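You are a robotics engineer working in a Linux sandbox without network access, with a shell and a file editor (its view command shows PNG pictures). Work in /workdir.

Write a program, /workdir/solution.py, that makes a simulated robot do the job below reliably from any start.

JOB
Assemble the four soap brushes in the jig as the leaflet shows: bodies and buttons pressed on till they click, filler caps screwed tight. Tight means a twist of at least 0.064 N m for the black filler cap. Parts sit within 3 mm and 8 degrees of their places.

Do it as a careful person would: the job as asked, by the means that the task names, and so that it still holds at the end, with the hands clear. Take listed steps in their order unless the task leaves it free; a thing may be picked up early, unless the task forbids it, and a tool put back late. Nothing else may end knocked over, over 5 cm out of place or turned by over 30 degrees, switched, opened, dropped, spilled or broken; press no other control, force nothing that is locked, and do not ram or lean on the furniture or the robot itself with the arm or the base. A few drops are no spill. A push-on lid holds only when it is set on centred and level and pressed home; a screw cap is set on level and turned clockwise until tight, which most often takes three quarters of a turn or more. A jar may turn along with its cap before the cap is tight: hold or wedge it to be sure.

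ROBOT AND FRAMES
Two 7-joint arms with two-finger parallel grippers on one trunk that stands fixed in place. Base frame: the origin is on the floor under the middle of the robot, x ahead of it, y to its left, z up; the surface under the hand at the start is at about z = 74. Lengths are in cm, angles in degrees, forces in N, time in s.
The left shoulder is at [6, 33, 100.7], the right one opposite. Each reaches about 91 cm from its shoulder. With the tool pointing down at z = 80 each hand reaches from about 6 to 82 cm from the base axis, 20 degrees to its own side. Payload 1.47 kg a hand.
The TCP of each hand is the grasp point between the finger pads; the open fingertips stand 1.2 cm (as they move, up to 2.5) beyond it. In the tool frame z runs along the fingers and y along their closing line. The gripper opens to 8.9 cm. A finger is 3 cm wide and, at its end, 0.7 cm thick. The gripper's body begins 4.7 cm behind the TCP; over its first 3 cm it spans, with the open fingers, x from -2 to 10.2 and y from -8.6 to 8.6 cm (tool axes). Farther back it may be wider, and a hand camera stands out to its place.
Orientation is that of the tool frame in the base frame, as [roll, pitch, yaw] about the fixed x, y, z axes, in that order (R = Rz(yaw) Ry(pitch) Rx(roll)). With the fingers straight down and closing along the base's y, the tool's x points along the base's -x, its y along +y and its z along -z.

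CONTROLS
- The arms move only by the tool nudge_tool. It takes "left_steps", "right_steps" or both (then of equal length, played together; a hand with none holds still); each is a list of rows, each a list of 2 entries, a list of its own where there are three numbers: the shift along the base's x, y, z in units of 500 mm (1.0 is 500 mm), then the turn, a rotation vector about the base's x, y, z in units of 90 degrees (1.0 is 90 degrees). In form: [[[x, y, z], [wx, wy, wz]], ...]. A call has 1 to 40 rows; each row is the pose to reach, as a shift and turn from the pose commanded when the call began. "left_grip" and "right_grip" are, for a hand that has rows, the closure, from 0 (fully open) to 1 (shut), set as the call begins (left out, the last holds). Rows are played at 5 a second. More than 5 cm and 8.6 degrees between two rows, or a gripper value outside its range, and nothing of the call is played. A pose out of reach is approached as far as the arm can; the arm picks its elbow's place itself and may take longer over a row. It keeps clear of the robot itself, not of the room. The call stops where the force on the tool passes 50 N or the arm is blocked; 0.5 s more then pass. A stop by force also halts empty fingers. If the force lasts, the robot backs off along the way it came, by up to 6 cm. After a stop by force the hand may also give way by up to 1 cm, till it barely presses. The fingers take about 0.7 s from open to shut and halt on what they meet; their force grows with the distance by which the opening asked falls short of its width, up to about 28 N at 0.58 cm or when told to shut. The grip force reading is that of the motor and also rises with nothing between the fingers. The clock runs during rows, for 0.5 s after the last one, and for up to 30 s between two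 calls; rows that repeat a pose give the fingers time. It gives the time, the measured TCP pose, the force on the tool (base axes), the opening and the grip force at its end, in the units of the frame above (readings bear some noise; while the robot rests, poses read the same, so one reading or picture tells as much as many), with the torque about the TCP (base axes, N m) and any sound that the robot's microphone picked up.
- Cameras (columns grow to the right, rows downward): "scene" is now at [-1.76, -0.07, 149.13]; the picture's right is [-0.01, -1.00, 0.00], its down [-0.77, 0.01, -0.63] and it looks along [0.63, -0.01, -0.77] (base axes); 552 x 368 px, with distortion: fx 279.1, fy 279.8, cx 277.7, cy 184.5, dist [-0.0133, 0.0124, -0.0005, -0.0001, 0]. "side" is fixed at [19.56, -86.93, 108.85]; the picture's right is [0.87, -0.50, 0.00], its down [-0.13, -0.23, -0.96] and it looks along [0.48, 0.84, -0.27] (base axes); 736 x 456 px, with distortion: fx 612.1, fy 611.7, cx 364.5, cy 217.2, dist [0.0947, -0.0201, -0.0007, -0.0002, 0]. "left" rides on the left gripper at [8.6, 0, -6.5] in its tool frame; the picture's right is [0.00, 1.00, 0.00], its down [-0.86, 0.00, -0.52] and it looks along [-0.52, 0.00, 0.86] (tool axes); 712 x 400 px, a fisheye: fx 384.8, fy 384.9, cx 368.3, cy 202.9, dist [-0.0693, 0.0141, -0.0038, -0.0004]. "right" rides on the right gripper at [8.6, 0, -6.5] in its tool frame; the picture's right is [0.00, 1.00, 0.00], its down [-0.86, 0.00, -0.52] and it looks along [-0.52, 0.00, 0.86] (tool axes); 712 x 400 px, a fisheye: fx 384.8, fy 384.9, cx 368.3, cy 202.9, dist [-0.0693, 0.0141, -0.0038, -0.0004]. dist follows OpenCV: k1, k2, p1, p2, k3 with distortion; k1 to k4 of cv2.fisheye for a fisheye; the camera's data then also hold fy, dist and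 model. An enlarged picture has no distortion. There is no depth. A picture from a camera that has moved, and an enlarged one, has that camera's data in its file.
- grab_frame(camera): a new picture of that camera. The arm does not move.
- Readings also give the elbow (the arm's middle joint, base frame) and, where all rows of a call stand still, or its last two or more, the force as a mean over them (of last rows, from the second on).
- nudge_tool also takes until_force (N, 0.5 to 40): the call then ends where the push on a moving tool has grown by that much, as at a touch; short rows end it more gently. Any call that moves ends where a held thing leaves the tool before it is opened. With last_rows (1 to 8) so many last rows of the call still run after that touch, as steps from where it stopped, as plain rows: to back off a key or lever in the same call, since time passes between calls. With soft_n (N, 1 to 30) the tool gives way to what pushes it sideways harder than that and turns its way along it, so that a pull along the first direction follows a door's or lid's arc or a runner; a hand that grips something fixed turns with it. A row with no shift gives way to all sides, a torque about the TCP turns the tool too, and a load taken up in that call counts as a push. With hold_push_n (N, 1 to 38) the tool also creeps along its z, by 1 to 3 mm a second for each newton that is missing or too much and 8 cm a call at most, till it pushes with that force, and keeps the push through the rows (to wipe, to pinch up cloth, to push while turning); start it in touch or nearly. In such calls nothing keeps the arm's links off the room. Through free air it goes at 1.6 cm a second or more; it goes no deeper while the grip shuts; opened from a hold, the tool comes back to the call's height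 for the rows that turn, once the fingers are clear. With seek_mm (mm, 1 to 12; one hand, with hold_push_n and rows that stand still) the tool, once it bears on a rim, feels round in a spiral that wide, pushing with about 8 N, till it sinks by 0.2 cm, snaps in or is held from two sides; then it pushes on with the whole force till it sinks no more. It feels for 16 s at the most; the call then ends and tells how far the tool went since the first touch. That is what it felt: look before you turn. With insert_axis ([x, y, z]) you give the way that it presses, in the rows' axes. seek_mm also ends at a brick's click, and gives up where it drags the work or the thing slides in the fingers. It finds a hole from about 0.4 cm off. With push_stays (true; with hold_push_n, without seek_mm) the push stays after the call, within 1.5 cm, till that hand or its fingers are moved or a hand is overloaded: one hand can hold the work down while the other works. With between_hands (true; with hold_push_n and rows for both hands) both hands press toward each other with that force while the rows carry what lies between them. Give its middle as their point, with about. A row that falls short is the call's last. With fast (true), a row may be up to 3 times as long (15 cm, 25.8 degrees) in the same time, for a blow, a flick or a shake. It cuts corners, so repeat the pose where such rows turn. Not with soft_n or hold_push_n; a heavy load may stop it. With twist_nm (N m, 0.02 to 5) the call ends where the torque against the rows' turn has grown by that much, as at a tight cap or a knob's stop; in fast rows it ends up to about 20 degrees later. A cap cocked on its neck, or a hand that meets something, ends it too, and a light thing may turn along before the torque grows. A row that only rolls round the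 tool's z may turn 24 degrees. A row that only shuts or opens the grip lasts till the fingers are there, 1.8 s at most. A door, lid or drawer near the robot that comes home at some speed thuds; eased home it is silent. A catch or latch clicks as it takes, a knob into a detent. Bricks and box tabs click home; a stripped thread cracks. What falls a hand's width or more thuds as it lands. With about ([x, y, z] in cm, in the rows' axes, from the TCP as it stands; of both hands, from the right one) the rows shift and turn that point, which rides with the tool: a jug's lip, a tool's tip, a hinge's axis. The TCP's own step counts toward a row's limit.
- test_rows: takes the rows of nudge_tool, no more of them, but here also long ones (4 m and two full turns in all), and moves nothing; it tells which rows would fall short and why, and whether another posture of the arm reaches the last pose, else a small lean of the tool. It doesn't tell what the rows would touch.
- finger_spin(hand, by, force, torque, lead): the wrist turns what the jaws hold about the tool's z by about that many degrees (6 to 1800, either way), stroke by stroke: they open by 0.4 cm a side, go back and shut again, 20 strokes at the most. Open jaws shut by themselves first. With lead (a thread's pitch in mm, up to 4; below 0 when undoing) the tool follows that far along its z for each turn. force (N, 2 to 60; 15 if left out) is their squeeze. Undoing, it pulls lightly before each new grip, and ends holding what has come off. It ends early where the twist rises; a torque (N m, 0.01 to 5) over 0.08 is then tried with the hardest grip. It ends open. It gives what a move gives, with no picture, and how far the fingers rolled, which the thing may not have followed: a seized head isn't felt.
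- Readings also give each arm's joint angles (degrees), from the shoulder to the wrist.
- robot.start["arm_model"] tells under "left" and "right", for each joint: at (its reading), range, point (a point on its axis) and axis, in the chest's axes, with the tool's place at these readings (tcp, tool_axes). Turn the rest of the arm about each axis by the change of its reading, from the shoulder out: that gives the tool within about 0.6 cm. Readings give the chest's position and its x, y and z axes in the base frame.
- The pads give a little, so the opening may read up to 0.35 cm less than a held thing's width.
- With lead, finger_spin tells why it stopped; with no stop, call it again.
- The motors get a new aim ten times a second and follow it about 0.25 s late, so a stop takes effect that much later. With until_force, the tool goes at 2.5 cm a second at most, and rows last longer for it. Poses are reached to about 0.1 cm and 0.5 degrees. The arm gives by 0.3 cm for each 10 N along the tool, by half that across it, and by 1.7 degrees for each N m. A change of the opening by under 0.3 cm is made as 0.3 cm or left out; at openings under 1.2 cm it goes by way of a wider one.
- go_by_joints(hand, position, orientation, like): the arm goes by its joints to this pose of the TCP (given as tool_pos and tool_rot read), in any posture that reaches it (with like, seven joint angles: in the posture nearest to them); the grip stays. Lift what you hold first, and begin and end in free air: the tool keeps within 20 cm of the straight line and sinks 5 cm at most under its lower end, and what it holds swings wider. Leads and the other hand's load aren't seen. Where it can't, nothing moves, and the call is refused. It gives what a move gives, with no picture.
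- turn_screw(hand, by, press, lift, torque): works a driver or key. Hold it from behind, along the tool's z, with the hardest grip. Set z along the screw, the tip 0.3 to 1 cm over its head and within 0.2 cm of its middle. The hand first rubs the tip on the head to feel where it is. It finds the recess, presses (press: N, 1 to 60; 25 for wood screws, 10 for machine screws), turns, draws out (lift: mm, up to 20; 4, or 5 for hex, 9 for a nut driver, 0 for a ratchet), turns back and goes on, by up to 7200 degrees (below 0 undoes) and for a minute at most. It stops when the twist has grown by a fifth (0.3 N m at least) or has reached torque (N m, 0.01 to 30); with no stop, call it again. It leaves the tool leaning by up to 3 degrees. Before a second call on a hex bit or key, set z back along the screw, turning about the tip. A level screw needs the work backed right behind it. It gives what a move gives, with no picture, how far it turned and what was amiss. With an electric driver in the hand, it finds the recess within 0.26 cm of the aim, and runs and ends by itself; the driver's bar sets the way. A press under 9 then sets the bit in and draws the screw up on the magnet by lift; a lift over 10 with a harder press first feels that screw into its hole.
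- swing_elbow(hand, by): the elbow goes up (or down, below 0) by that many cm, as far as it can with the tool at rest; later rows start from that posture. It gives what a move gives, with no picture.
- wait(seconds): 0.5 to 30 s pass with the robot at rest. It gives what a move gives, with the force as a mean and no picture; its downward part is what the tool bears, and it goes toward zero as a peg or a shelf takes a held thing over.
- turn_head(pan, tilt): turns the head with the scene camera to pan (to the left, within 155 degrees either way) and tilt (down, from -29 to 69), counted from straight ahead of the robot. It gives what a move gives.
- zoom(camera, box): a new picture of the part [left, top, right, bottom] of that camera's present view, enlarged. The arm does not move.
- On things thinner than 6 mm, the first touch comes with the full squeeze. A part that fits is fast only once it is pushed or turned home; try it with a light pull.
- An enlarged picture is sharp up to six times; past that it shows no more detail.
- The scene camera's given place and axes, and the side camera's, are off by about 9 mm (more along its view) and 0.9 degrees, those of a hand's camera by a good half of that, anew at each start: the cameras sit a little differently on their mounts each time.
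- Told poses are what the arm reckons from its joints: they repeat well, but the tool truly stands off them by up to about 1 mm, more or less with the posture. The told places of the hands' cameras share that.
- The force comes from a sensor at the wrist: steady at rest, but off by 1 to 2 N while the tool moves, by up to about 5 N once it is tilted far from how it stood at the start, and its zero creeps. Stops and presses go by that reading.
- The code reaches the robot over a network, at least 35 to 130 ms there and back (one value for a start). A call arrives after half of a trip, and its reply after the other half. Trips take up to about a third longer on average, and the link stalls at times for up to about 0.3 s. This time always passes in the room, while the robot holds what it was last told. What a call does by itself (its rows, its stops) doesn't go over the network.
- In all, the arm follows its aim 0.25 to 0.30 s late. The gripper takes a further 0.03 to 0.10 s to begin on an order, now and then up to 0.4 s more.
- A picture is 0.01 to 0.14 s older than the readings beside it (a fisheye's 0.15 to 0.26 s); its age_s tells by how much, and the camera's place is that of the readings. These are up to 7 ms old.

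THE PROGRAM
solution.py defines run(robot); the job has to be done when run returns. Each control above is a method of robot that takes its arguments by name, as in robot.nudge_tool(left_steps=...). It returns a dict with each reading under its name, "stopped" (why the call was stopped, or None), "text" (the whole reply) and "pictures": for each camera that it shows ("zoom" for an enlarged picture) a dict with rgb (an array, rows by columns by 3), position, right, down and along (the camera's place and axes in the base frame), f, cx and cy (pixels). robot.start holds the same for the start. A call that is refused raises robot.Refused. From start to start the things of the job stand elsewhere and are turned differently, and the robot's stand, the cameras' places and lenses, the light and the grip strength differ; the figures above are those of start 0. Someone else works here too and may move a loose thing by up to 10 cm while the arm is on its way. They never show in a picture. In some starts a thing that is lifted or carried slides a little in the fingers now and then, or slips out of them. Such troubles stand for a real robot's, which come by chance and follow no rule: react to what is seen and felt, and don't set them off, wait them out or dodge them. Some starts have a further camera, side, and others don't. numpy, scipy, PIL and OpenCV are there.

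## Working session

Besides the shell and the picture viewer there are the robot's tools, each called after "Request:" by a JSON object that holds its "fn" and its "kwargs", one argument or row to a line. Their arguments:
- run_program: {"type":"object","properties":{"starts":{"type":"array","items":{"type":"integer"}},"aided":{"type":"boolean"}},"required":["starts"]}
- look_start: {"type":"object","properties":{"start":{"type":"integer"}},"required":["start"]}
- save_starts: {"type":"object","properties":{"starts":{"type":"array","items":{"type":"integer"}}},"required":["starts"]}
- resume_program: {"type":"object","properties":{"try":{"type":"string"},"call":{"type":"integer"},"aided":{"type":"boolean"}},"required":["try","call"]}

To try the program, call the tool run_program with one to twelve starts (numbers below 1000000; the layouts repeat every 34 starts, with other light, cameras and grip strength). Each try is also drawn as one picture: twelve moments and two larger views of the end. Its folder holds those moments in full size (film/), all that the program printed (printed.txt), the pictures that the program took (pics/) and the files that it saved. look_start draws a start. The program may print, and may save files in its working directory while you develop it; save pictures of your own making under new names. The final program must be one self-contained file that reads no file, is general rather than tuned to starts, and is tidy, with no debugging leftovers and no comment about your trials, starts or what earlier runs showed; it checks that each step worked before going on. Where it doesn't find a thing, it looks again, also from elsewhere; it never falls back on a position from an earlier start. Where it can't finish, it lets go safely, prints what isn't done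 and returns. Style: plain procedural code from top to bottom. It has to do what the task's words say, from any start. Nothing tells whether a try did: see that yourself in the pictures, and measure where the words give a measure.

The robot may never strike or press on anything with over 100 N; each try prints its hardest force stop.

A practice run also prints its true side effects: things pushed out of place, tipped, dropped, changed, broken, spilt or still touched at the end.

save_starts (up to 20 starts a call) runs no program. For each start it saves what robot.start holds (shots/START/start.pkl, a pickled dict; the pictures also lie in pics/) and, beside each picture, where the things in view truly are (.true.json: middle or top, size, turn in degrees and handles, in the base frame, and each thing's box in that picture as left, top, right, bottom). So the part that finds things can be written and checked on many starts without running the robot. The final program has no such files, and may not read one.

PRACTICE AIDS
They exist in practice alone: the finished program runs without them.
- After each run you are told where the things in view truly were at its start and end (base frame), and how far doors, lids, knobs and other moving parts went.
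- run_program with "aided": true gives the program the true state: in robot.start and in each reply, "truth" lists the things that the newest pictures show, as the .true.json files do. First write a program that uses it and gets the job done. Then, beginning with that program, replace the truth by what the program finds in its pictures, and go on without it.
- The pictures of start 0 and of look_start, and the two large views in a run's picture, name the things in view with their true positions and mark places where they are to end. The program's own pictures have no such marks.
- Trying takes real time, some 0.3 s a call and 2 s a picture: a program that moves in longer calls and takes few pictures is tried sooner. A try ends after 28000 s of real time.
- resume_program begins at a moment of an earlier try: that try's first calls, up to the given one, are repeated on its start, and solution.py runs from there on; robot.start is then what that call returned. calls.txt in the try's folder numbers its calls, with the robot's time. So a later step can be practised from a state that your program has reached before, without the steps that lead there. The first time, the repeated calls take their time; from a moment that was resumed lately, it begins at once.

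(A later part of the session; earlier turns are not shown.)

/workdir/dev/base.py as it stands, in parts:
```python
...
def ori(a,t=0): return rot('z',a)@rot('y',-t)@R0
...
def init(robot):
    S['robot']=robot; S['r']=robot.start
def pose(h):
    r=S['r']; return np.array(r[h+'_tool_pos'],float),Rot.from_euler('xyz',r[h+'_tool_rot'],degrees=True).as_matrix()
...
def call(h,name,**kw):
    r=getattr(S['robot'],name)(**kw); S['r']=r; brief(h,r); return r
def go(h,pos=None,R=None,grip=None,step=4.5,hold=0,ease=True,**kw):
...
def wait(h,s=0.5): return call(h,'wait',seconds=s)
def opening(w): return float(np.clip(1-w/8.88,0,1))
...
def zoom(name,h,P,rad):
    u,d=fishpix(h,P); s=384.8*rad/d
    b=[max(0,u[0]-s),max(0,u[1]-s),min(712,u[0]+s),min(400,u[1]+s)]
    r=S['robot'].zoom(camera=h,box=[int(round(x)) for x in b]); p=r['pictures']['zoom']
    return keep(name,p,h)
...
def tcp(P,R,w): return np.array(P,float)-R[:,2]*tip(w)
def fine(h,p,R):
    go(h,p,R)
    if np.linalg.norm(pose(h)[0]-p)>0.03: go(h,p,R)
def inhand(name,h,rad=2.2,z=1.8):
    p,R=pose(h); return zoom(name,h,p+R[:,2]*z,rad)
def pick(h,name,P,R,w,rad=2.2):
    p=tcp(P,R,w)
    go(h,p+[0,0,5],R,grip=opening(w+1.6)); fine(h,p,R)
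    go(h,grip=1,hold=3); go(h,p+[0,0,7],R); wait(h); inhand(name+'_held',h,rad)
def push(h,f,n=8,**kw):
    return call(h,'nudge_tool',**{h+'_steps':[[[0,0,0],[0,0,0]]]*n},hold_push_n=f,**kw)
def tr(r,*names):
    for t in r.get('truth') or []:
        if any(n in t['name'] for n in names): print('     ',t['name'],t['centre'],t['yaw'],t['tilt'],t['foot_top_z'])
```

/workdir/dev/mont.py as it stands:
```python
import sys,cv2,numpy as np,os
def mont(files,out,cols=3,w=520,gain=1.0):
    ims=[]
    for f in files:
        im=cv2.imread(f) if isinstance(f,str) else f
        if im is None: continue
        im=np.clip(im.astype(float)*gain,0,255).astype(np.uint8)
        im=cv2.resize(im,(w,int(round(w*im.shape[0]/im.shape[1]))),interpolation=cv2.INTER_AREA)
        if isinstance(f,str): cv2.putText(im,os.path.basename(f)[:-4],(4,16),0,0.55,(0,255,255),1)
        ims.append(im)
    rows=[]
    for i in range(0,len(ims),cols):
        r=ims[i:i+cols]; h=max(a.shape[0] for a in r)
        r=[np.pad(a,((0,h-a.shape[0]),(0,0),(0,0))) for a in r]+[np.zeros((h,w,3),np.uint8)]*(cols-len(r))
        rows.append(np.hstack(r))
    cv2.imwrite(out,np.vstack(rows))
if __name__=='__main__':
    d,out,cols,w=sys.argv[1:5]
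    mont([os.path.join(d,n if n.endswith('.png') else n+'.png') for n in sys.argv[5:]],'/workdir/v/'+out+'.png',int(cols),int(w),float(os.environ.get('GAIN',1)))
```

```bash
cd /workdir; d=$(ls -d runs/* | tail -1); echo $d; grep -v "   err" $d/printed.txt | sed -e 's/ j=\[[^]]*\]//; s/stop=None \[\]//; s/stop=stopped.*\["/["/; s/; the commanded pose now.*got//' | cut -c1-330 | tail -n +8
```

```text
runs/006_start0
t=27.7 right p=[73.49, -25.84, 83.59] r=[-180.0, 0.1, -0.1] F=[0.1, 0.3, 0.3] T=[-0.05, 0.01, 0.0] w=4.56 ff=0.0 
t=29.1 right p=[73.5, -25.78, 78.73] r=[180.0, 0.0, -0.1] F=[-0.3, 0.5, 0.8] T=[-0.08, -0.05, 0.0] w=4.56 ff=0.1 
t=29.8 right p=[73.5, -25.81, 78.61] r=[180.0, 0.0, 0.4] F=[0.1, 0.1, 0.5] T=[-0.01, 0.01, 0.01] w=4.56 ff=0.0 
t=31.6 right p=[73.5, -25.81, 78.61] r=[180.0, 0.0, 0.4] F=[0.2, 0.0, 0.4] T=[-0.02, 0.02, 0.01] w=3.0 ff=28.0 
t=33.0 right p=[73.45, -25.83, 85.71] r=[180.0, 0.0, -0.2] F=[0.0, 0.3, 0.4] T=[-0.05, 0.0, 0.0] w=3.0 ff=27.8 
t=34.0 right p=[73.46, -25.8, 85.69] r=[180.0, 0.0, -0.2] F=[0.2, 0.2, 0.5] T=[-0.03, 0.02, 0.0] w=3.0 ff=28.0 
t=36.0 right p=[60.93, -10.23, 84.95] r=[180.0, -0.1, -0.2] F=[0.0, 0.1, 0.3] T=[-0.01, -0.02, 0.0] w=3.0 ff=27.9 
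t=37.0 right p=[60.95, -10.32, 81.89] r=[180.0, 0.0, 0.4] F=[0.0, 0.0, 0.2] T=[0.0, 0.01, 0.0] w=3.0 ff=27.6 
t=38.0 right p=[60.97, -10.31, 81.94] r=[180.0, 0.0, 0.4] F=[0.1, 0.2, 0.3] T=[-0.02, 0.02, 0.0] w=3.0 ff=27.6 
t=40.7 right p=[60.97, -10.33, 79.8] r=[-180.0, 0.0, -0.1] F=[0.0, -0.2, 1.0] T=[0.0, 0.02, 0.01] w=3.0 ff=27.9 ["stopped in row 9 (right hand): the force on the tool changed by as much as was asked"]
t=41.7 right p=[60.98, -10.31, 79.8] r=[-180.0, 0.0, -0.1] F=[0.1, 0.3, 0.7] T=[-0.04, 0.02, 0.01] w=3.0 ff=27.4 
t=43.3 right p=[60.98, -10.31, 79.8] r=[-180.0, 0.0, -0.1] F=[0.0, 0.1, 0.6] T=[-0.01, -0.01, 0.0] w=4.21 ff=0.0 
t=44.6 right p=[60.95, -10.36, 86.93] r=[-180.0, -0.1, -0.1] F=[0.3, -0.2, 0.6] T=[0.03, 0.03, 0.01] w=4.21 ff=0.0 
t=45.7 right p=[60.94, -10.35, 86.88] r=[-180.0, 0.0, -0.1] F=[0.3, 0.2, 0.4] T=[-0.03, 0.04, 0.01] w=4.21 ff=0.1 
      yellow bristle pad [61.0, -10.4, 77.4] -90.0 0 [76.1, 78.7]
t=48.2 right p=[49.94, -35.05, 92.02] r=[-180.0, -0.1, -0.1] F=[0.2, 0.2, 0.4] T=[-0.03, 0.02, 0.0] w=4.21 ff=0.0 
t=50.3 left p=[60.97, 24.58, 82.85] r=[179.8, 0.1, -0.2] F=[-0.1, 0.1, 0.2] T=[-0.01, -0.03, -0.01] w=5.0 ff=0.0 
t=51.7 left p=[61.03, 24.61, 77.87] r=[-179.7, -0.1, 0.3] F=[-0.1, -0.1, -0.1] T=[0.01, -0.01, 0.0] w=5.0 ff=0.0 
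t=52.5 left p=[61.01, 24.51, 77.97] r=[179.8, -0.1, -0.2] F=[0.2, -0.3, 0.2] T=[0.04, 0.03, 0.01] w=5.0 ff=0.0 
t=54.0 left p=[61.02, 24.53, 77.97] r=[179.9, -0.1, -0.2] F=[-0.1, 0.0, 0.2] T=[0.05, -0.01, 0.01] w=3.43 ff=28.2 
t=55.4 left p=[60.99, 24.56, 84.85] r=[179.8, -0.1, -0.2] F=[-0.4, -0.2, -0.3] T=[0.03, -0.03, 0.01] w=3.43 ff=28.0 
t=56.4 left p=[60.93, 24.57, 84.86] r=[179.8, -0.1, -0.2] F=[-0.2, -0.2, -0.3] T=[0.01, 0.0, 0.0] w=3.43 ff=28.2 
t=59.1 left p=[61.0, -10.47, 87.27] r=[-179.8, -0.1, 0.0] F=[-0.1, 0.2, -0.5] T=[-0.04, 0.0, 0.0] w=3.43 ff=28.1 
t=59.9 left p=[61.17, -10.51, 83.4] r=[179.7, -0.2, 0.5] F=[-0.4, 0.0, 1.3] T=[-0.01, -0.06, 0.01] w=3.43 ff=28.0 
t=60.7 left p=[60.91, -10.32, 82.39] r=[-179.9, 0.4, 0.0] F=[-0.1, 0.1, -0.1] T=[-0.01, 0.0, 0.0] w=3.43 ff=27.5 
t=61.7 left p=[60.9, -10.32, 82.4] r=[-179.8, 0.4, 0.0] F=[-0.4, -0.2, -0.3] T=[0.04, -0.04, 0.0] w=3.43 ff=28.0 
t=63.5 left p=[60.95, -10.44, 81.41] r=[-179.8, 0.4, 0.0] F=[0.0, -0.2, 0.6] T=[0.03, -0.03, 0.0] w=3.43 ff=27.7 ["stopped in row 6 (left hand): the force on the tool changed by as much as was asked"]
t=64.6 left p=[60.95, -10.45, 81.41] r=[-179.8, 0.4, 0.0] F=[0.0, -0.1, 0.5] T=[0.04, -0.01, 0.0] w=3.43 ff=27.9 
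t=66.7 left p=[60.97, -10.47, 81.4] r=[-180.0, 0.1, -0.1] F=[-0.4, -0.3, 3.3] T=[0.05, -0.04, 0.0] w=3.43 ff=27.6 
t=68.9 left p=[61.04, -10.52, 81.37] r=[-180.0, -0.1, -0.1] F=[-2.3, 1.5, 9.5] T=[0.09, 0.05, 0.0] w=3.43 ff=27.8 
t=71.1 left p=[61.12, -10.58, 81.35] r=[179.8, -0.2, 0.0] F=[-3.2, 2.4, 14.1] T=[0.12, 0.12, 0.01] w=3.43 ff=28.5 
t=73.2 left p=[61.15, -10.59, 81.23] r=[-179.9, -0.3, 0.0] F=[-4.4, 3.8, 19.4] T=[0.36, 0.17, 0.01] w=3.4 ff=28.3 stop=None ['heard: snap']
t=75.4 left p=[61.18, -10.61, 81.2] r=[179.8, -0.4, 0.1] F=[-6.7, 5.6, 26.2] T=[0.34, 0.25, 0.08] w=3.4 ff=27.4 
t=77.8 left p=[61.15, -10.59, 81.26] r=[179.8, -0.4, 0.1] F=[-0.2, -0.2, 0.1] T=[0.04, -0.03, 0.02] w=4.64 ff=0.1 
t=79.3 left p=[60.82, -10.34, 86.05] r=[-179.8, 0.5, -0.4] F=[-0.3, -0.2, 0.3] T=[0.02, -0.06, 0.01] w=4.64 ff=0.0 
t=80.3 left p=[60.76, -10.3, 85.99] r=[-179.7, 0.6, -0.4] F=[-0.3, 0.1, 0.2] T=[-0.02, -0.03, 0.01] w=4.64 ff=0.1 
      yellow bristle pad [61.2, -10.5, 77.4] -90.0 0 [76.1, 78.7]
t=83.7 left p=[49.99, 35.06, 92.01] r=[180.0, -0.1, 0.1] F=[-0.5, -0.4, 0.0] T=[0.06, -0.08, 0.01] w=4.64 ff=0.0 
t=85.2 right p=[45.07, -34.11, 83.21] r=[-180.0, 0.0, -0.1] F=[0.3, 0.4, 0.6] T=[-0.06, 0.05, 0.0] w=2.81 ff=0.1 
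t=86.6 right p=[45.13, -34.11, 78.21] r=[-180.0, 0.0, -0.1] F=[-0.1, 0.2, 0.4] T=[-0.03, -0.02, 0.01] w=2.81 ff=0.0 
t=87.3 right p=[45.12, -34.11, 78.22] r=[-180.0, 0.0, -0.1] F=[0.0, 0.3, 0.7] T=[-0.05, -0.01, 0.0] w=2.81 ff=0.1 
t=88.9 right p=[45.12, -34.11, 78.22] r=[180.0, -0.1, 0.1] F=[-0.1, 0.2, 0.8] T=[-0.04, -0.02, 0.0] w=1.19 ff=28.2 
t=90.3 right p=[45.11, -34.08, 85.28] r=[180.0, -0.1, 0.1] F=[-0.1, 0.4, 0.1] T=[-0.06, -0.02, 0.0] w=1.19 ff=28.2 
t=91.3 right p=[45.11, -34.08, 85.24] r=[180.0, 0.0, 0.1] F=[0.0, 0.3, 0.5] T=[-0.05, 0.0, 0.0] w=1.19 ff=27.8 
t=93.8 right p=[60.96, -10.23, 89.53] r=[180.0, 0.0, 0.2] F=[0.4, 0.0, 0.4] T=[-0.01, 0.05, 0.0] w=1.19 ff=27.8 
t=94.7 right p=[60.9, -10.36, 85.5] r=[180.0, 0.0, 0.1] F=[0.0, 0.2, 0.3] T=[-0.03, -0.01, 0.0] w=1.19 ff=28.0 
t=95.5 right p=[60.91, -10.33, 85.59] r=[180.0, -0.1, -0.4] F=[0.2, 0.5, 0.3] T=[-0.07, 0.03, 0.0] w=1.19 ff=28.1 
t=96.5 right p=[60.91, -10.33, 85.6] r=[180.0, -0.1, -0.4] F=[0.2, 0.5, 0.3] T=[-0.07, 0.02, 0.0] w=1.19 ff=28.3 
t=98.6 right p=[60.94, -10.34, 84.18] r=[180.0, -0.1, -0.4] F=[0.4, 0.3, 0.2] T=[-0.05, 0.05, 0.0] w=1.19 ff=28.0 ["stopped in row 7 (right hand): the force on the tool changed by as much as was asked"]
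t=99.7 right p=[60.96, -10.34, 84.2] r=[180.0, -0.1, -0.4] F=[0.2, 0.2, 0.3] T=[-0.03, 0.05, 0.0] w=1.19 ff=28.1 
t=101.2 right p=[60.96, -10.34, 84.2] r=[-180.0, -0.1, 0.1] F=[0.4, 0.5, 0.7] T=[-0.07, 0.06, 0.0] w=2.35 ff=0.0 
t=102.6 right p=[60.98, -10.24, 89.56] r=[-179.9, 0.3, -0.4] F=[0.3, 0.2, 0.2] T=[-0.03, 0.03, 0.0] w=2.35 ff=0.1 
t=103.6 right p=[60.97, -10.24, 89.58] r=[-179.9, 0.3, -0.3] F=[0.3, 0.2, 0.4] T=[-0.04, 0.05, 0.0] w=2.35 ff=0.0 
      pump plunger [50.6, -16.6, 75.2] 159.0 0 [74.0, 76.4]
      pump plunger [60.9, -10.3, 81.1] 146.0 2 [79.9, 82.3]
      pump plunger [66.7, -21.4, 76.1] -47.0 0 [74.9, 77.3]
      yellow bristle pad [61.0, -10.4, 77.4] -90.0 0 [76.1, 78.7]
      pump plunger [51.1, -38.7, 75.2] 87.0 0 [74.0, 76.4]
t=105.7 right p=[63.69, -30.66, 82.72] r=[-180.0, -0.2, 0.1] F=[0.1, 0.4, 0.5] T=[-0.06, 0.01, 0.0] w=3.75 ff=0.0 
t=107.1 right p=[63.67, -30.55, 77.63] r=[179.9, 0.1, 0.1] F=[0.4, 0.5, 0.7] T=[-0.06, 0.05, 0.0] w=3.75 ff=0.0 
t=108.6 right p=[63.69, -30.63, 77.66] r=[179.9, 0.1, 0.1] F=[0.1, 0.5, 0.7] T=[-0.08, 0.02, 0.0] w=3.75 ff=0.0 
t=111.2 right p=[63.69, -30.63, 77.66] r=[179.9, 0.1, 0.1] F=[0.3, 0.3, 0.8] T=[-0.04, 0.04, 0.0] w=2.19 ff=27.9 
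t=112.5 right p=[63.77, -30.61, 84.73] r=[179.9, 0.0, -0.4] F=[0.6, 0.2, 1.1] T=[-0.04, 0.08, 0.0] w=2.19 ff=27.8 
t=113.6 right p=[63.73, -30.6, 84.69] r=[179.9, 0.0, -0.4] F=[0.1, 0.4, 0.7] T=[-0.05, 0.0, 0.0] w=2.19 ff=28.3 
t=115.8 right p=[60.97, -10.28, 88.09] r=[-179.9, 0.0, 0.0] F=[0.5, 0.1, 0.8] T=[-0.01, 0.07, 0.0] w=2.19 ff=27.6 
t=117.3 right p=[60.99, -10.22, 85.19] r=[-179.9, 0.0, 0.0] F=[0.4, 0.1, 0.5] T=[-0.01, 0.06, 0.0] w=2.19 ff=28.3 
t=118.1 right p=[60.96, -10.32, 85.05] r=[-179.9, 0.0, 0.0] F=[0.4, 0.1, 0.4] T=[-0.01, 0.05, 0.0] w=2.19 ff=27.9 
t=119.1 right p=[60.97, -10.3, 85.07] r=[-179.9, 0.0, 0.0] F=[0.4, 0.2, 0.5] T=[-0.03, 0.06, 0.0] w=2.19 ff=27.6 
t=120.9 right p=[60.93, -10.31, 84.04] r=[-179.9, 0.0, 0.0] F=[0.4, 0.4, 0.6] T=[-0.06, 0.05, 0.0] w=2.19 ff=27.4 ["stopped in row 6 (right hand): the force on the tool changed by as much as was asked"]
t=122.0 right p=[60.94, -10.31, 84.07] r=[-179.9, 0.0, 0.0] F=[0.3, 0.1, 0.7] T=[-0.02, 0.05, 0.0] w=2.19 ff=28.2 
t=124.2 right p=[61.06, -10.28, 83.93] r=[-179.9, -0.1, 0.0] F=[-0.4, 0.1, 5.1] T=[-0.06, 0.07, 0.0] w=2.19 ff=28.4 
t=126.3 right p=[61.11, -10.27, 83.7] r=[-179.8, -0.3, 0.0] F=[0.5, 0.2, 8.5] T=[-0.02, 0.11, 0.0] w=2.19 ff=27.6 
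t=128.5 right p=[61.22, -10.27, 83.34] r=[-179.7, -0.4, 0.0] F=[-2.3, -0.6, 13.5] T=[-0.05, 0.1, 0.0] w=2.19 ff=28.4 
t=130.7 right p=[61.21, -10.22, 83.08] r=[-179.7, -0.7, 0.0] F=[-4.9, -1.9, 19.9] T=[-0.06, 0.15, -0.02] w=2.19 ff=27.4 
t=132.8 right p=[61.32, -10.17, 82.74] r=[-179.7, -0.7, -0.1] F=[-7.1, -2.1, 28.5] T=[-0.2, 0.33, -0.06] w=2.19 ff=28.3 
t=136.0 right p=[61.28, -10.21, 82.66] r=[179.8, -0.2, 0.4] F=[0.3, 0.3, 0.5] T=[-0.04, 0.05, 0.0] w=3.35 ff=0.0 
t=137.5 right p=[60.59, -10.48, 86.13] r=[-179.7, 0.1, -0.1] F=[0.3, 0.3, 0.7] T=[-0.05, 0.04, 0.0] w=3.35 ff=0.1 
t=138.5 right p=[60.58, -10.48, 86.11] r=[-179.7, 0.1, -0.1] F=[0.2, 0.1, 0.3] T=[-0.02, 0.03, 0.0] w=3.35 ff=0.0 
      yellow bristle pad [61.2, -10.3, 77.4] -90.0 0 [76.1, 78.7]
      orange button [53.5, -21.0, 74.6] -102.0 0 [74.0, 75.3]
      orange button [61.1, -10.3, 81.0] -74.0 0 [80.4, 81.7]
      orange button [63.4, -22.3, 75.5] 5.0 0 [74.9, 76.2]
t=140.7 right p=[45.59, -24.22, 81.85] r=[179.9, 0.0, -0.2] F=[0.5, 0.0, 0.6] T=[-0.01, 0.07, 0.0] w=3.75 ff=0.1 
t=142.0 right p=[45.57, -24.18, 76.88] r=[179.8, 0.1, -0.1] F=[0.4, 0.4, 0.7] T=[-0.05, 0.06, 0.0] w=3.75 ff=0.0 
t=142.8 right p=[45.67, -24.18, 76.89] r=[-179.7, 0.0, 0.4] F=[0.3, 0.2, 0.7] T=[-0.03, 0.04, 0.0] w=3.75 ff=0.1 
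t=144.6 right p=[45.67, -24.18, 76.89] r=[-179.7, 0.0, 0.4] F=[0.5, 0.2, 0.7] T=[-0.04, 0.06, 0.0] w=2.16 ff=27.7 
t=145.9 right p=[45.55, -24.22, 83.91] r=[179.8, -0.1, -0.2] F=[0.1, 0.4, 0.6] T=[-0.05, 0.01, 0.01] w=2.16 ff=27.9 
t=147.0 right p=[45.56, -24.22, 83.91] r=[179.8, -0.1, -0.2] F=[0.3, 0.2, 0.5] T=[-0.03, 0.05, 0.0] w=2.16 ff=27.8 
t=149.4 right p=[72.17, -10.27, 88.17] r=[179.8, 0.0, -0.2] F=[0.3, 0.0, 0.5] T=[0.0, 0.04, -0.01] w=2.16 ff=27.4 
t=150.2 right p=[72.27, -10.24, 85.56] r=[-179.5, -0.4, 0.3] F=[1.1, -0.2, 2.1] T=[0.03, 0.14, 0.0] w=2.16 ff=27.9 
t=151.0 right p=[72.06, -10.44, 84.79] r=[179.9, 0.4, -0.2] F=[0.2, -0.1, 0.7] T=[0.01, 0.02, 0.0] w=2.16 ff=28.1 
t=152.0 right p=[72.06, -10.42, 84.81] r=[179.9, 0.4, -0.2] F=[0.3, 0.1, 0.7] T=[-0.02, 0.04, 0.0] w=2.16 ff=28.2 
t=153.7 right p=[72.12, -10.27, 83.96] r=[179.9, 0.4, -0.2] F=[0.5, 0.0, 1.4] T=[-0.02, 0.07, 0.0] w=2.16 ff=28.3 ["stopped in row 5 (right hand): the force on the tool changed by as much as was asked"]
t=154.7 right p=[72.12, -10.27, 83.96] r=[179.9, 0.4, -0.2] F=[0.5, 0.2, 1.2] T=[-0.04, 0.08, 0.0] w=2.16 ff=27.9 
      yellow bristle pad [61.2, -10.3, 77.4] -90.0 0 [76.1, 78.7]
      black filler cap [58.0, -20.0, 75.6] -90.0 0 [74.9, 76.3]
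      black filler cap [72.0, -10.3, 81.7] -17.0 1 [81.0, 82.5]
t=157.0 right p=[72.17, -10.26, 83.95] r=[179.9, 0.3, -0.2] F=[-0.7, -0.2, 4.8] T=[-0.04, 0.07, 0.0] w=2.16 ff=27.9 
t=164.7 right p=[72.03, -10.12, 83.71] r=[179.8, -0.3, -119.9] F=[0.4, 0.1, 0.6] T=[-0.01, 0.06, 0.0] w=3.24 ff=0.0 stop=None ['fingers rolled: 120.0', 'strokes: 2']
      black filler cap [58.0, -20.0, 75.6] -90.0 0 [74.9, 76.3]
      black filler cap [71.9, -8.7, 81.3] -125.0 94 [79.7, 82.8]
t=180.8 right p=[72.07, -9.93, 83.67] r=[179.6, -0.1, -30.0] F=[0.3, 0.2, 0.9] T=[-0.02, 0.05, 0.0] w=0.0 ff=22.4 stop=the grip shut on nothing ['fingers rolled: 30.0', 'strokes: 1', 'stopped: the grip shut on nothing']
      black filler cap [58.0, -20.0, 75.6] -90.0 0 [74.9, 76.3]
      black filler cap [74.7, 0.1, 77.2] 93.0 90 [75.9, 78.4]
t=182.9 right p=[72.06, -9.93, 83.67] r=[179.6, 0.0, -30.0] F=[0.3, 0.2, 0.9] T=[-0.03, 0.04, 0.0] w=0.0 ff=22.4 stop=the jaws are shut, and hold nothing ['fingers rolled: 0.0', 'strokes: 0', 'stopped: the jaws are shut, and hold nothing']
      black filler cap [58.0, -20.0, 75.6] -90.0 0 [74.9, 76.3]
      black filler cap [74.7, 0.1, 77.2] 93.0 90 [75.9, 78.4]
t=185.0 right p=[72.06, -9.93, 83.67] r=[179.6, 0.0, -30.0] F=[0.3, 0.3, 0.9] T=[-0.05, 0.05, 0.0] w=0.0 ff=22.5 stop=the jaws are shut, and hold nothing ['fingers rolled: 0.0', 'strokes: 0', 'stopped: the jaws are shut, and hold nothing']
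      black filler cap [58.0, -20.0, 75.6] -90.0 0 [74.9, 76.3]
      black filler cap [74.7, 0.1, 77.2] 93.0 90 [75.9, 78.4]
t=187.2 right p=[72.06, -9.93, 83.67] r=[179.6, 0.0, -30.0] F=[0.3, 0.3, 0.7] T=[-0.04, 0.04, 0.0] w=0.0 ff=22.9 stop=the jaws are shut, and hold nothing ['fingers rolled: 0.0', 'strokes: 0', 'stopped: the jaws are shut, and hold nothing']
      black filler cap [58.0, -20.0, 75.6] -90.0 0 [74.9, 76.3]
      black filler cap [74.7, 0.1, 77.2] 93.0 90 [75.9, 78.4]
t=189.3 right p=[72.06, -9.93, 83.67] r=[179.6, 0.0, -30.0] F=[0.2, 0.2, 0.9] T=[-0.03, 0.03, 0.0] w=0.0 ff=23.0 stop=the jaws are shut, and hold nothing ['fingers rolled: 0.0', 'strokes: 0', 'stopped: the jaws are shut, and hold nothing']
      black filler cap [58.0, -20.0, 75.6] -90.0 0 [74.9, 76.3]
      black filler cap [74.7, 0.1, 77.2] 93.0 90 [75.9, 78.4]
t=191.3 right p=[72.15, -10.27, 88.15] r=[-180.0, -0.2, -0.3] F=[0.5, 0.0, 0.7] T=[0.0, 0.07, 0.0] w=0.0 ff=23.5 
t=192.3 right p=[72.15, -10.28, 88.15] r=[-180.0, -0.2, 0.2] F=[0.5, -0.1, 0.8] T=[0.02, 0.08, 0.01] w=0.0 ff=23.0 
      yellow bristle pad [62.0, -9.6, 78.5] -95.0 5 [77.0, 80.0]
      black filler cap [58.0, -20.0, 75.6] -90.0 0 [74.9, 76.3]
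      black filler cap [74.7, 0.1, 77.2] 93.0 90 [75.9, 78.4]
```

```bash
cd /workdir; GAIN=1.4 python3 dev/mont.py runs/006_start0 a 4 400 pad_held pad_over pad_in body_held body_over body_in plunger_held pl_over pl_in button_held bt_over bt_in cap_held cap_over cap_on cap_in; cat runs/006_start0/calls.txt | awk '{printf "%s:%s:%s ", $1,$2,substr($4,1,5)}'
```

```text
1:4.6:nudge 2:9.2:nudge 3:12.1:nudge 4:16.6:nudge 5:18.6:nudge 6:23.2:nudge 7:25.1:nudge 8:27.7:nudge 9:29.1:nudge 10:29.8:nudge 11:31.6:nudge 12:33.0:nudge 13:34.0:wait 14:34.0:zoom 15:36.0:nudge 16:37.0:nudge 17:38.0:wait 18:38.0:zoom 19:40.7:nudge 20:41.7:wait 21:43.3:nudge 22:44.6:nudge 23:45.7:wait 24:45.7:zoom 25:45.8:grab_ 26:48.2:nudge 27:50.3:nudge 28:51.7:nudge 29:52.5:nudge 30:54.0:nudge 31:55.4:nudge 32:56.4:wait 33:56.5:zoom 34:56.5:grab_ 35:59.1:nudge 36:59.9:nudge 37:60.7:nudge 38:61.7:wait 39:61.8:zoom 40:63.5:nudge 41:64.6:wait 42:66.7:nudge 43:68.9:nudge 44:71.1:nudge 45:73.2:nudge 46:75.4:nudge 47:77.8:nudge 48:79.3:nudge 49:80.3:wait 50:80.4:zoom 51:80.5:grab_ 52:83.7:nudge 53:85.2:nudge 54:86.6:nudge 55:87.3:nudge 56:88.9:nudge 57:90.3:nudge 58:91.3:wait 59:91.4:zoom 60:93.8:nudge 61:94.7:nudge 62:95.5:nudge 63:96.5:wait 64:96.5:zoom 65:98.6:nudge 66:99.7:wait 67:101.2:nudge 68:102.6:nudge 69:103.6:wait 70:103.7:zoom 71:103.7:grab_ 72:105.7:nudge 73:107.1:nudge 74:108.6:nudge 75:111.2:nudge 76:112.5:nudge 77:113.6:wait 78:113.6:zoom 79:115.8:nudge 80:117.3:nudge 81:118.1:nudge 82:119.1:wait 83:119.2:zoom 84:120.9:nudge 85:122.0:wait 86:124.2:nudge 87:126.3:nudge 88:128.5:nudge 89:130.7:nudge 90:132.8:nudge 91:136.0:nudge 92:137.5:nudge 93:138.5:wait 94:138.6:zoom 95:138.7:grab_ 96:140.7:nudge 97:142.0:nudge 98:142.8:nudge 99:144.6:nudge 100:145.9:nudge 101:147.0:wait 102:147.0:zoom 103:149.4:nudge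 104:150.2:nudge 105:151.0:nudge 106:152.0:wait 107:152.0:zoom 108:153.7:nudge 109:154.7:wait 110:154.8:zoom 111:154.8:grab_ 112:157.0:nudge 113:164.7:finge 114:164.7:grab_ 115:180.8:finge 116:180.8:grab_ 117:182.9:finge 118:182.9:grab_ 119:185.0:finge 120:185.1:grab_ 121:187.2:finge 122:187.2:grab_ 123:189.3:finge 124:189.3:grab_ 125:191.3:nudge 126:192.3:wait 127:192.3:zoom 128:192.4:grab_ 
```

View /workdir/v/a.png

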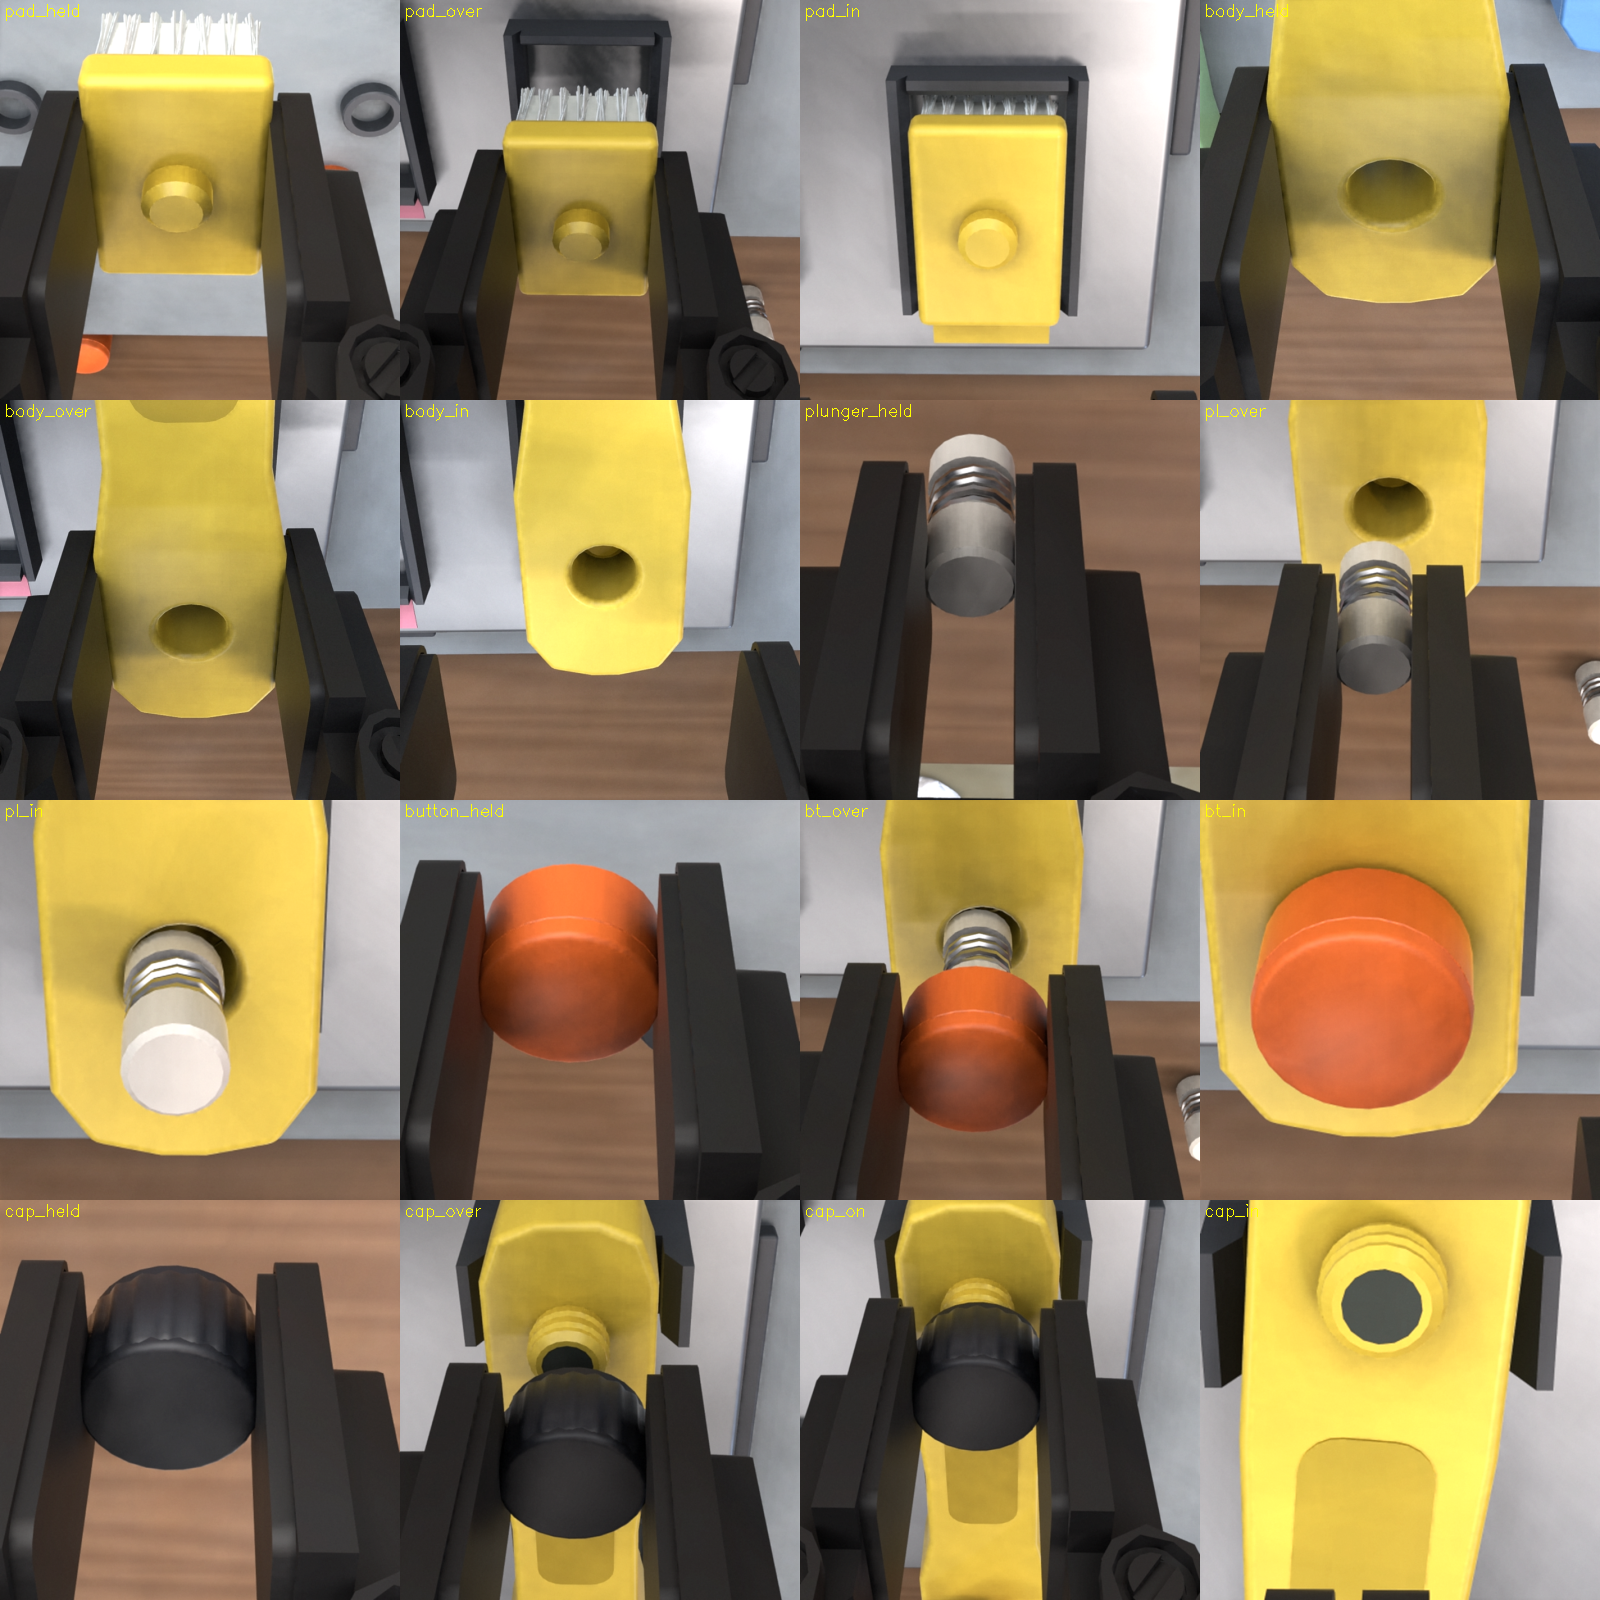

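```bash
cd /workdir; cat > dev/e4.py <<'EOF'
def down(h,d,f=3,step=0.15):
    p,R=pose(h); return go(h,p-[0,0,d],R,until_force=f,step=step,ease=False)
def run(robot):
    init(robot); V=ori(0); up=np.array([0,0,1.]); h='right'
    Y=-10.45; X=61.17
    p=tcp([X,Y,80.3+1.7],V,1.2); fine(h,p+up*0.5,V); fine(h,p+up*0.5,V)
    down(h,2.2); wait(h); tr(robot.grab_frame(camera=h),'yellow','plunger')
    for f in(3,6,10): push(h,f,soft_n=1)
    tr(robot.grab_frame(camera=h),'yellow','plunger')
    go(h,grip=opening(2.4),hold=3); go(h,pose(h)[0]+up*2,V); go(h,p+up*5,V); wait(h); zoom('pl_in',h,[61,Y,81],2); r=robot.grab_frame(camera=h); tr(r,'yellow','plunger')
    X,Y,_=[t['centre'] for t in r['truth'] if 'plunger' in t['name'] and t['centre'][2]>79][0]
    pick(h,'button',[63.7,-30.6,74.9+0.35],V,2.2)
    p=tcp([X,Y,80.3+0.35],V,2.2); go(h,p+up*5,V); fine(h,p+up*2,V); fine(h,p+up*1.5,V); wait(h); inhand('bt_over',h,3,3.5)
    down(h,2); wait(h); tr(robot.grab_frame(camera=h),'yellow','button','plunger')
    for f in(4,8,12,16,20,25,30,36):
        r=push(h,f,soft_n=1)
        if 'heard' in r['text']: break
    tr(robot.grab_frame(camera=h),'yellow','button','plunger')
    go(h,grip=opening(3.4),hold=3); go(h,pose(h)[0]+up*2,V); go(h,p+up*5,V); wait(h); zoom('bt_in',h,[61,Y,81],2); r=robot.grab_frame(camera=h); tr(r,'yellow','button','plunger')
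    X,Y,_=[t['centre'] for t in r['truth'] if 'yellow' in t['name']][0]
    pick(h,'cap',[45.6,-24.2,74+0.35],V,2.2)
    V=ori(80)
    p=tcp([X+11.2,Y,80.3+0.35],V,2.2); go(h,p+up*5,V); fine(h,p+up*2,V);fine(h,p+up*1.5,V); wait(h); inhand('cap_over',h,3,3.5)
    down(h,2); wait(h); inhand('cap_on',h,3,2); tr(robot.grab_frame(camera=h),'yellow','cap')
    push(h,8,seek_mm=3);  tr(robot.grab_frame(camera=h),'yellow','cap')
    for i in range(6):
        rows=[[[0,0,0],[0,0,-6*(k+1)/90]] for k in range(5)]
        call(h,'nudge_tool',right_steps=rows,hold_push_n=5,twist_nm=0.08); tr(robot.grab_frame(camera=h),'cap')
    wait(h)
EOF
cat dev/base.py dev/e4.py > solution.py; cat > dev/log.sh <<'EOF'
#!/bin/bash
d=${1:-$(ls -d /workdir/runs/* | tail -1)}; echo $d
grep -v "   err" $d/printed.txt | sed -e 's/ j=\[[^]]*\]//; s/stop=None \[\]//; s/stop=stopped.*\["/["/; s/; the commanded pose now.*got//' | cut -c1-330
EOF
chmod +x dev/log.sh
```

```text
(no output)
```

Request:
{"fn": "resume_program", "kwargs": {
  "try": "006_start0",
  "call": 63,
  "aided": true
}}

```text
start 0: the program ran to its end; ended at 208 s after 82 calls; force stops 0; side effects: sb cap is still touched; picture: runs/007_start0/film.png
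truly, at the start (base frame, cm): green bristle pad middle [73.7, -34.1, 76.2], turned -24.0 degrees; pump plunger middle [50.6, -16.6, 75.2], turned 159.0 degrees; blue bristle pad middle [78.1, -19.2, 76.2], turned 55.0 degrees; pump plunger middle [45.1, -34.1, 75.2], turned 147.0 degrees; pink bristle pad middle [77.1, -44.0, 75.8], turned -80.0 degrees; pump plunger middle [66.7, -21.4, 76.1], turned -47.0 degrees; yellow bristle pad middle [73.5, -25.8, 76.2], turned -90.0 degrees; pump plunger middle [51.1, -38.7, 75.2], turned 87.0 degrees; green brush body middle [56.2, 31.4, 76.3], turned 92.0 degrees; orange button middle [53.5, -21.0, 74.6], turned -102.0 degrees; black filler cap middle [58.0, -20.0, 75.6], turned -90.0 degrees; blue brush body middle [66.3, 18.7, 76.3], turned -90.0 degrees; orange button middle [63.7, -30.6, 75.5], turned -78.0 degrees; black filler cap middle [45.6, -24.2, 74.7], turned -16.0 degrees; pink brush body middle [66.3, 36.7, 76.3], turned -90.0 degrees; orange button middle [63.4, -22.3, 75.5], turned 5.0 degrees
truly, at the end (base frame, cm): green bristle pad middle [73.7, -34.1, 76.2], turned -24.0 degrees; pump plunger middle [50.6, -16.6, 75.2], turned 159.0 degrees; blue bristle pad middle [78.1, -19.2, 76.2], turned 55.0 degrees; pump plunger middle [60.9, -10.3, 80.1], turned 146.0 degrees; pink bristle pad middle [77.1, -44.0, 75.7], turned -81.0 degrees; pump plunger middle [66.7, -21.4, 76.1], turned -47.0 degrees; yellow bristle pad middle [60.8, -10.3, 77.4], turned -91.0 degrees; pump plunger middle [51.1, -38.7, 75.2], turned 87.0 degrees; green brush body middle [56.3, 31.3, 76.3], turned 92.0 degrees; orange button middle [53.5, -21.0, 74.6], turned -102.0 degrees; black filler cap middle [58.0, -20.0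, 75.6], turned -90.0 degrees; blue brush body middle [66.4, 18.7, 76.3], turned -90.0 degrees; orange button middle [65.4, -0.2, 77.2], turned 88.0 degrees; black filler cap middle [72.0, -10.5, 81.4], turned -118.0 degrees; pink brush body middle [66.3, 36.7, 76.3], turned -90.0 degrees; orange button middle [63.4, -22.3, 75.5], turned 5.0 degrees
 0 [74.9, 76.3]
      black filler cap [72.0, -10.4, 81.7] 62.0 3 [80.9, 82.5]
t=196.6 right p=[72.1, -10.41, 83.65] r=[177.6, -1.4, 78.8] F=[-0.6, -1.8, 8.3] T=[0.02, 0.2, -0.01] w=2.16 ff=27.8 j=[19.9, 52.9, -1.8, 60.1, 1.6, 64.3, -60.6] stop=None ['the right tool went since the first touch: [0.11, 0.0, -0.14]']
      yellow bristle pad [61.0, -10.4, 77.4] -90.0 0 [76.1, 78.7]
      black filler cap [58.0, -20.0, 75.6] -90.0 0 [74.9, 76.3]
      black filler cap [72.2, -10.4, 81.5] 61.0 0 [80.8, 82.3]
t=198.2 right p=[72.09, -10.33, 83.62] r=[178.0, -1.5, 50.0] F=[-0.9, 0.0, 6.0] T=[0.0, 0.07, 0.01] w=2.16 ff=28.3 j=[23.0, 53.8, -6.9, 58.8, 5.1, 65.4, -33.0] stop=None []
      black filler cap [58.0, -20.0, 75.6] -90.0 0 [74.9, 76.3]
      black filler cap [72.2, -10.4, 81.5] 32.0 0 [80.8, 82.2]
t=199.9 right p=[72.07, -10.29, 83.59] r=[178.2, -1.6, 19.9] F=[0.1, 0.1, 5.1] T=[-0.02, 0.08, 0.01] w=2.16 ff=27.7 j=[25.9, 55.0, -12.0, 57.2, 8.7, 67.0, -4.1] stop=None []
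      black filler cap [58.0, -20.0, 75.6] -90.0 0 [74.9, 76.3]
      black filler cap [72.2, -10.4, 81.5] 2.0 0 [80.8, 82.2]
t=201.5 right p=[72.1, -10.25, 83.57] r=[178.4, -1.6, -10.0] F=[0.0, 0.9, 5.0] T=[0.0, 0.06, 0.01] w=2.16 ff=27.8 j=[27.9, 57.1, -16.6, 54.0, 12.5, 69.9, 24.5] stop=None []
      black filler cap [58.0, -20.0, 75.6] -90.0 0 [74.9, 76.3]
      black filler cap [72.2, -10.4, 81.5] -28.0 0 [80.8, 82.2]
t=203.1 right p=[72.06, -10.26, 83.54] r=[178.5, -1.7, -40.1] F=[0.8, 0.5, 4.8] T=[-0.04, 0.15, 0.01] w=2.16 ff=27.9 j=[29.4, 59.2, -20.9, 50.9, 16.4, 72.7, 53.3] stop=None []
      black filler cap [58.0, -20.0, 75.6] -90.0 0 [74.9, 76.3]
      black filler cap [72.1, -10.5, 81.5] -58.0 0 [80.7, 82.2]
t=204.9 right p=[72.06, -10.3, 83.53] r=[178.6, -1.4, -70.3] F=[0.9, 0.8, 4.4] T=[-0.05, 0.1, 0.0] w=2.16 ff=27.5 j=[29.9, 61.5, -24.4, 47.4, 20.5, 75.8, 82.2] stop=None []
      black filler cap [58.0, -20.0, 75.6] -90.0 0 [74.9, 76.3]
      black filler cap [72.1, -10.5, 81.4] -88.0 0 [80.7, 82.1]
t=206.5 right p=[72.08, -10.32, 83.5] r=[178.7, -1.4, -100.3] F=[1.8, -0.1, 3.9] T=[-0.06, 0.14, 0.01] w=2.16 ff=27.6 j=[30.5, 62.8, -27.7, 45.7, 24.4, 77.5, 110.9] stop=None []
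      black filler cap [58.0, -20.0, 75.6] -90.0 0 [74.9, 76.3]
      black filler cap [72.0, -10.5, 81.4] -118.0 0 [80.7, 82.1]
t=207.6 right p=[72.08, -10.31, 83.5] r=[178.7, -1.3, -100.3] F=[1.4, -0.3, 4.1] T=[-0.04, 0.11, 0.01] w=2.16 ff=28.0 j=[30.5, 62.8, -27.7, 45.7, 24.4, 77.6, 110.9] stop=None []
```

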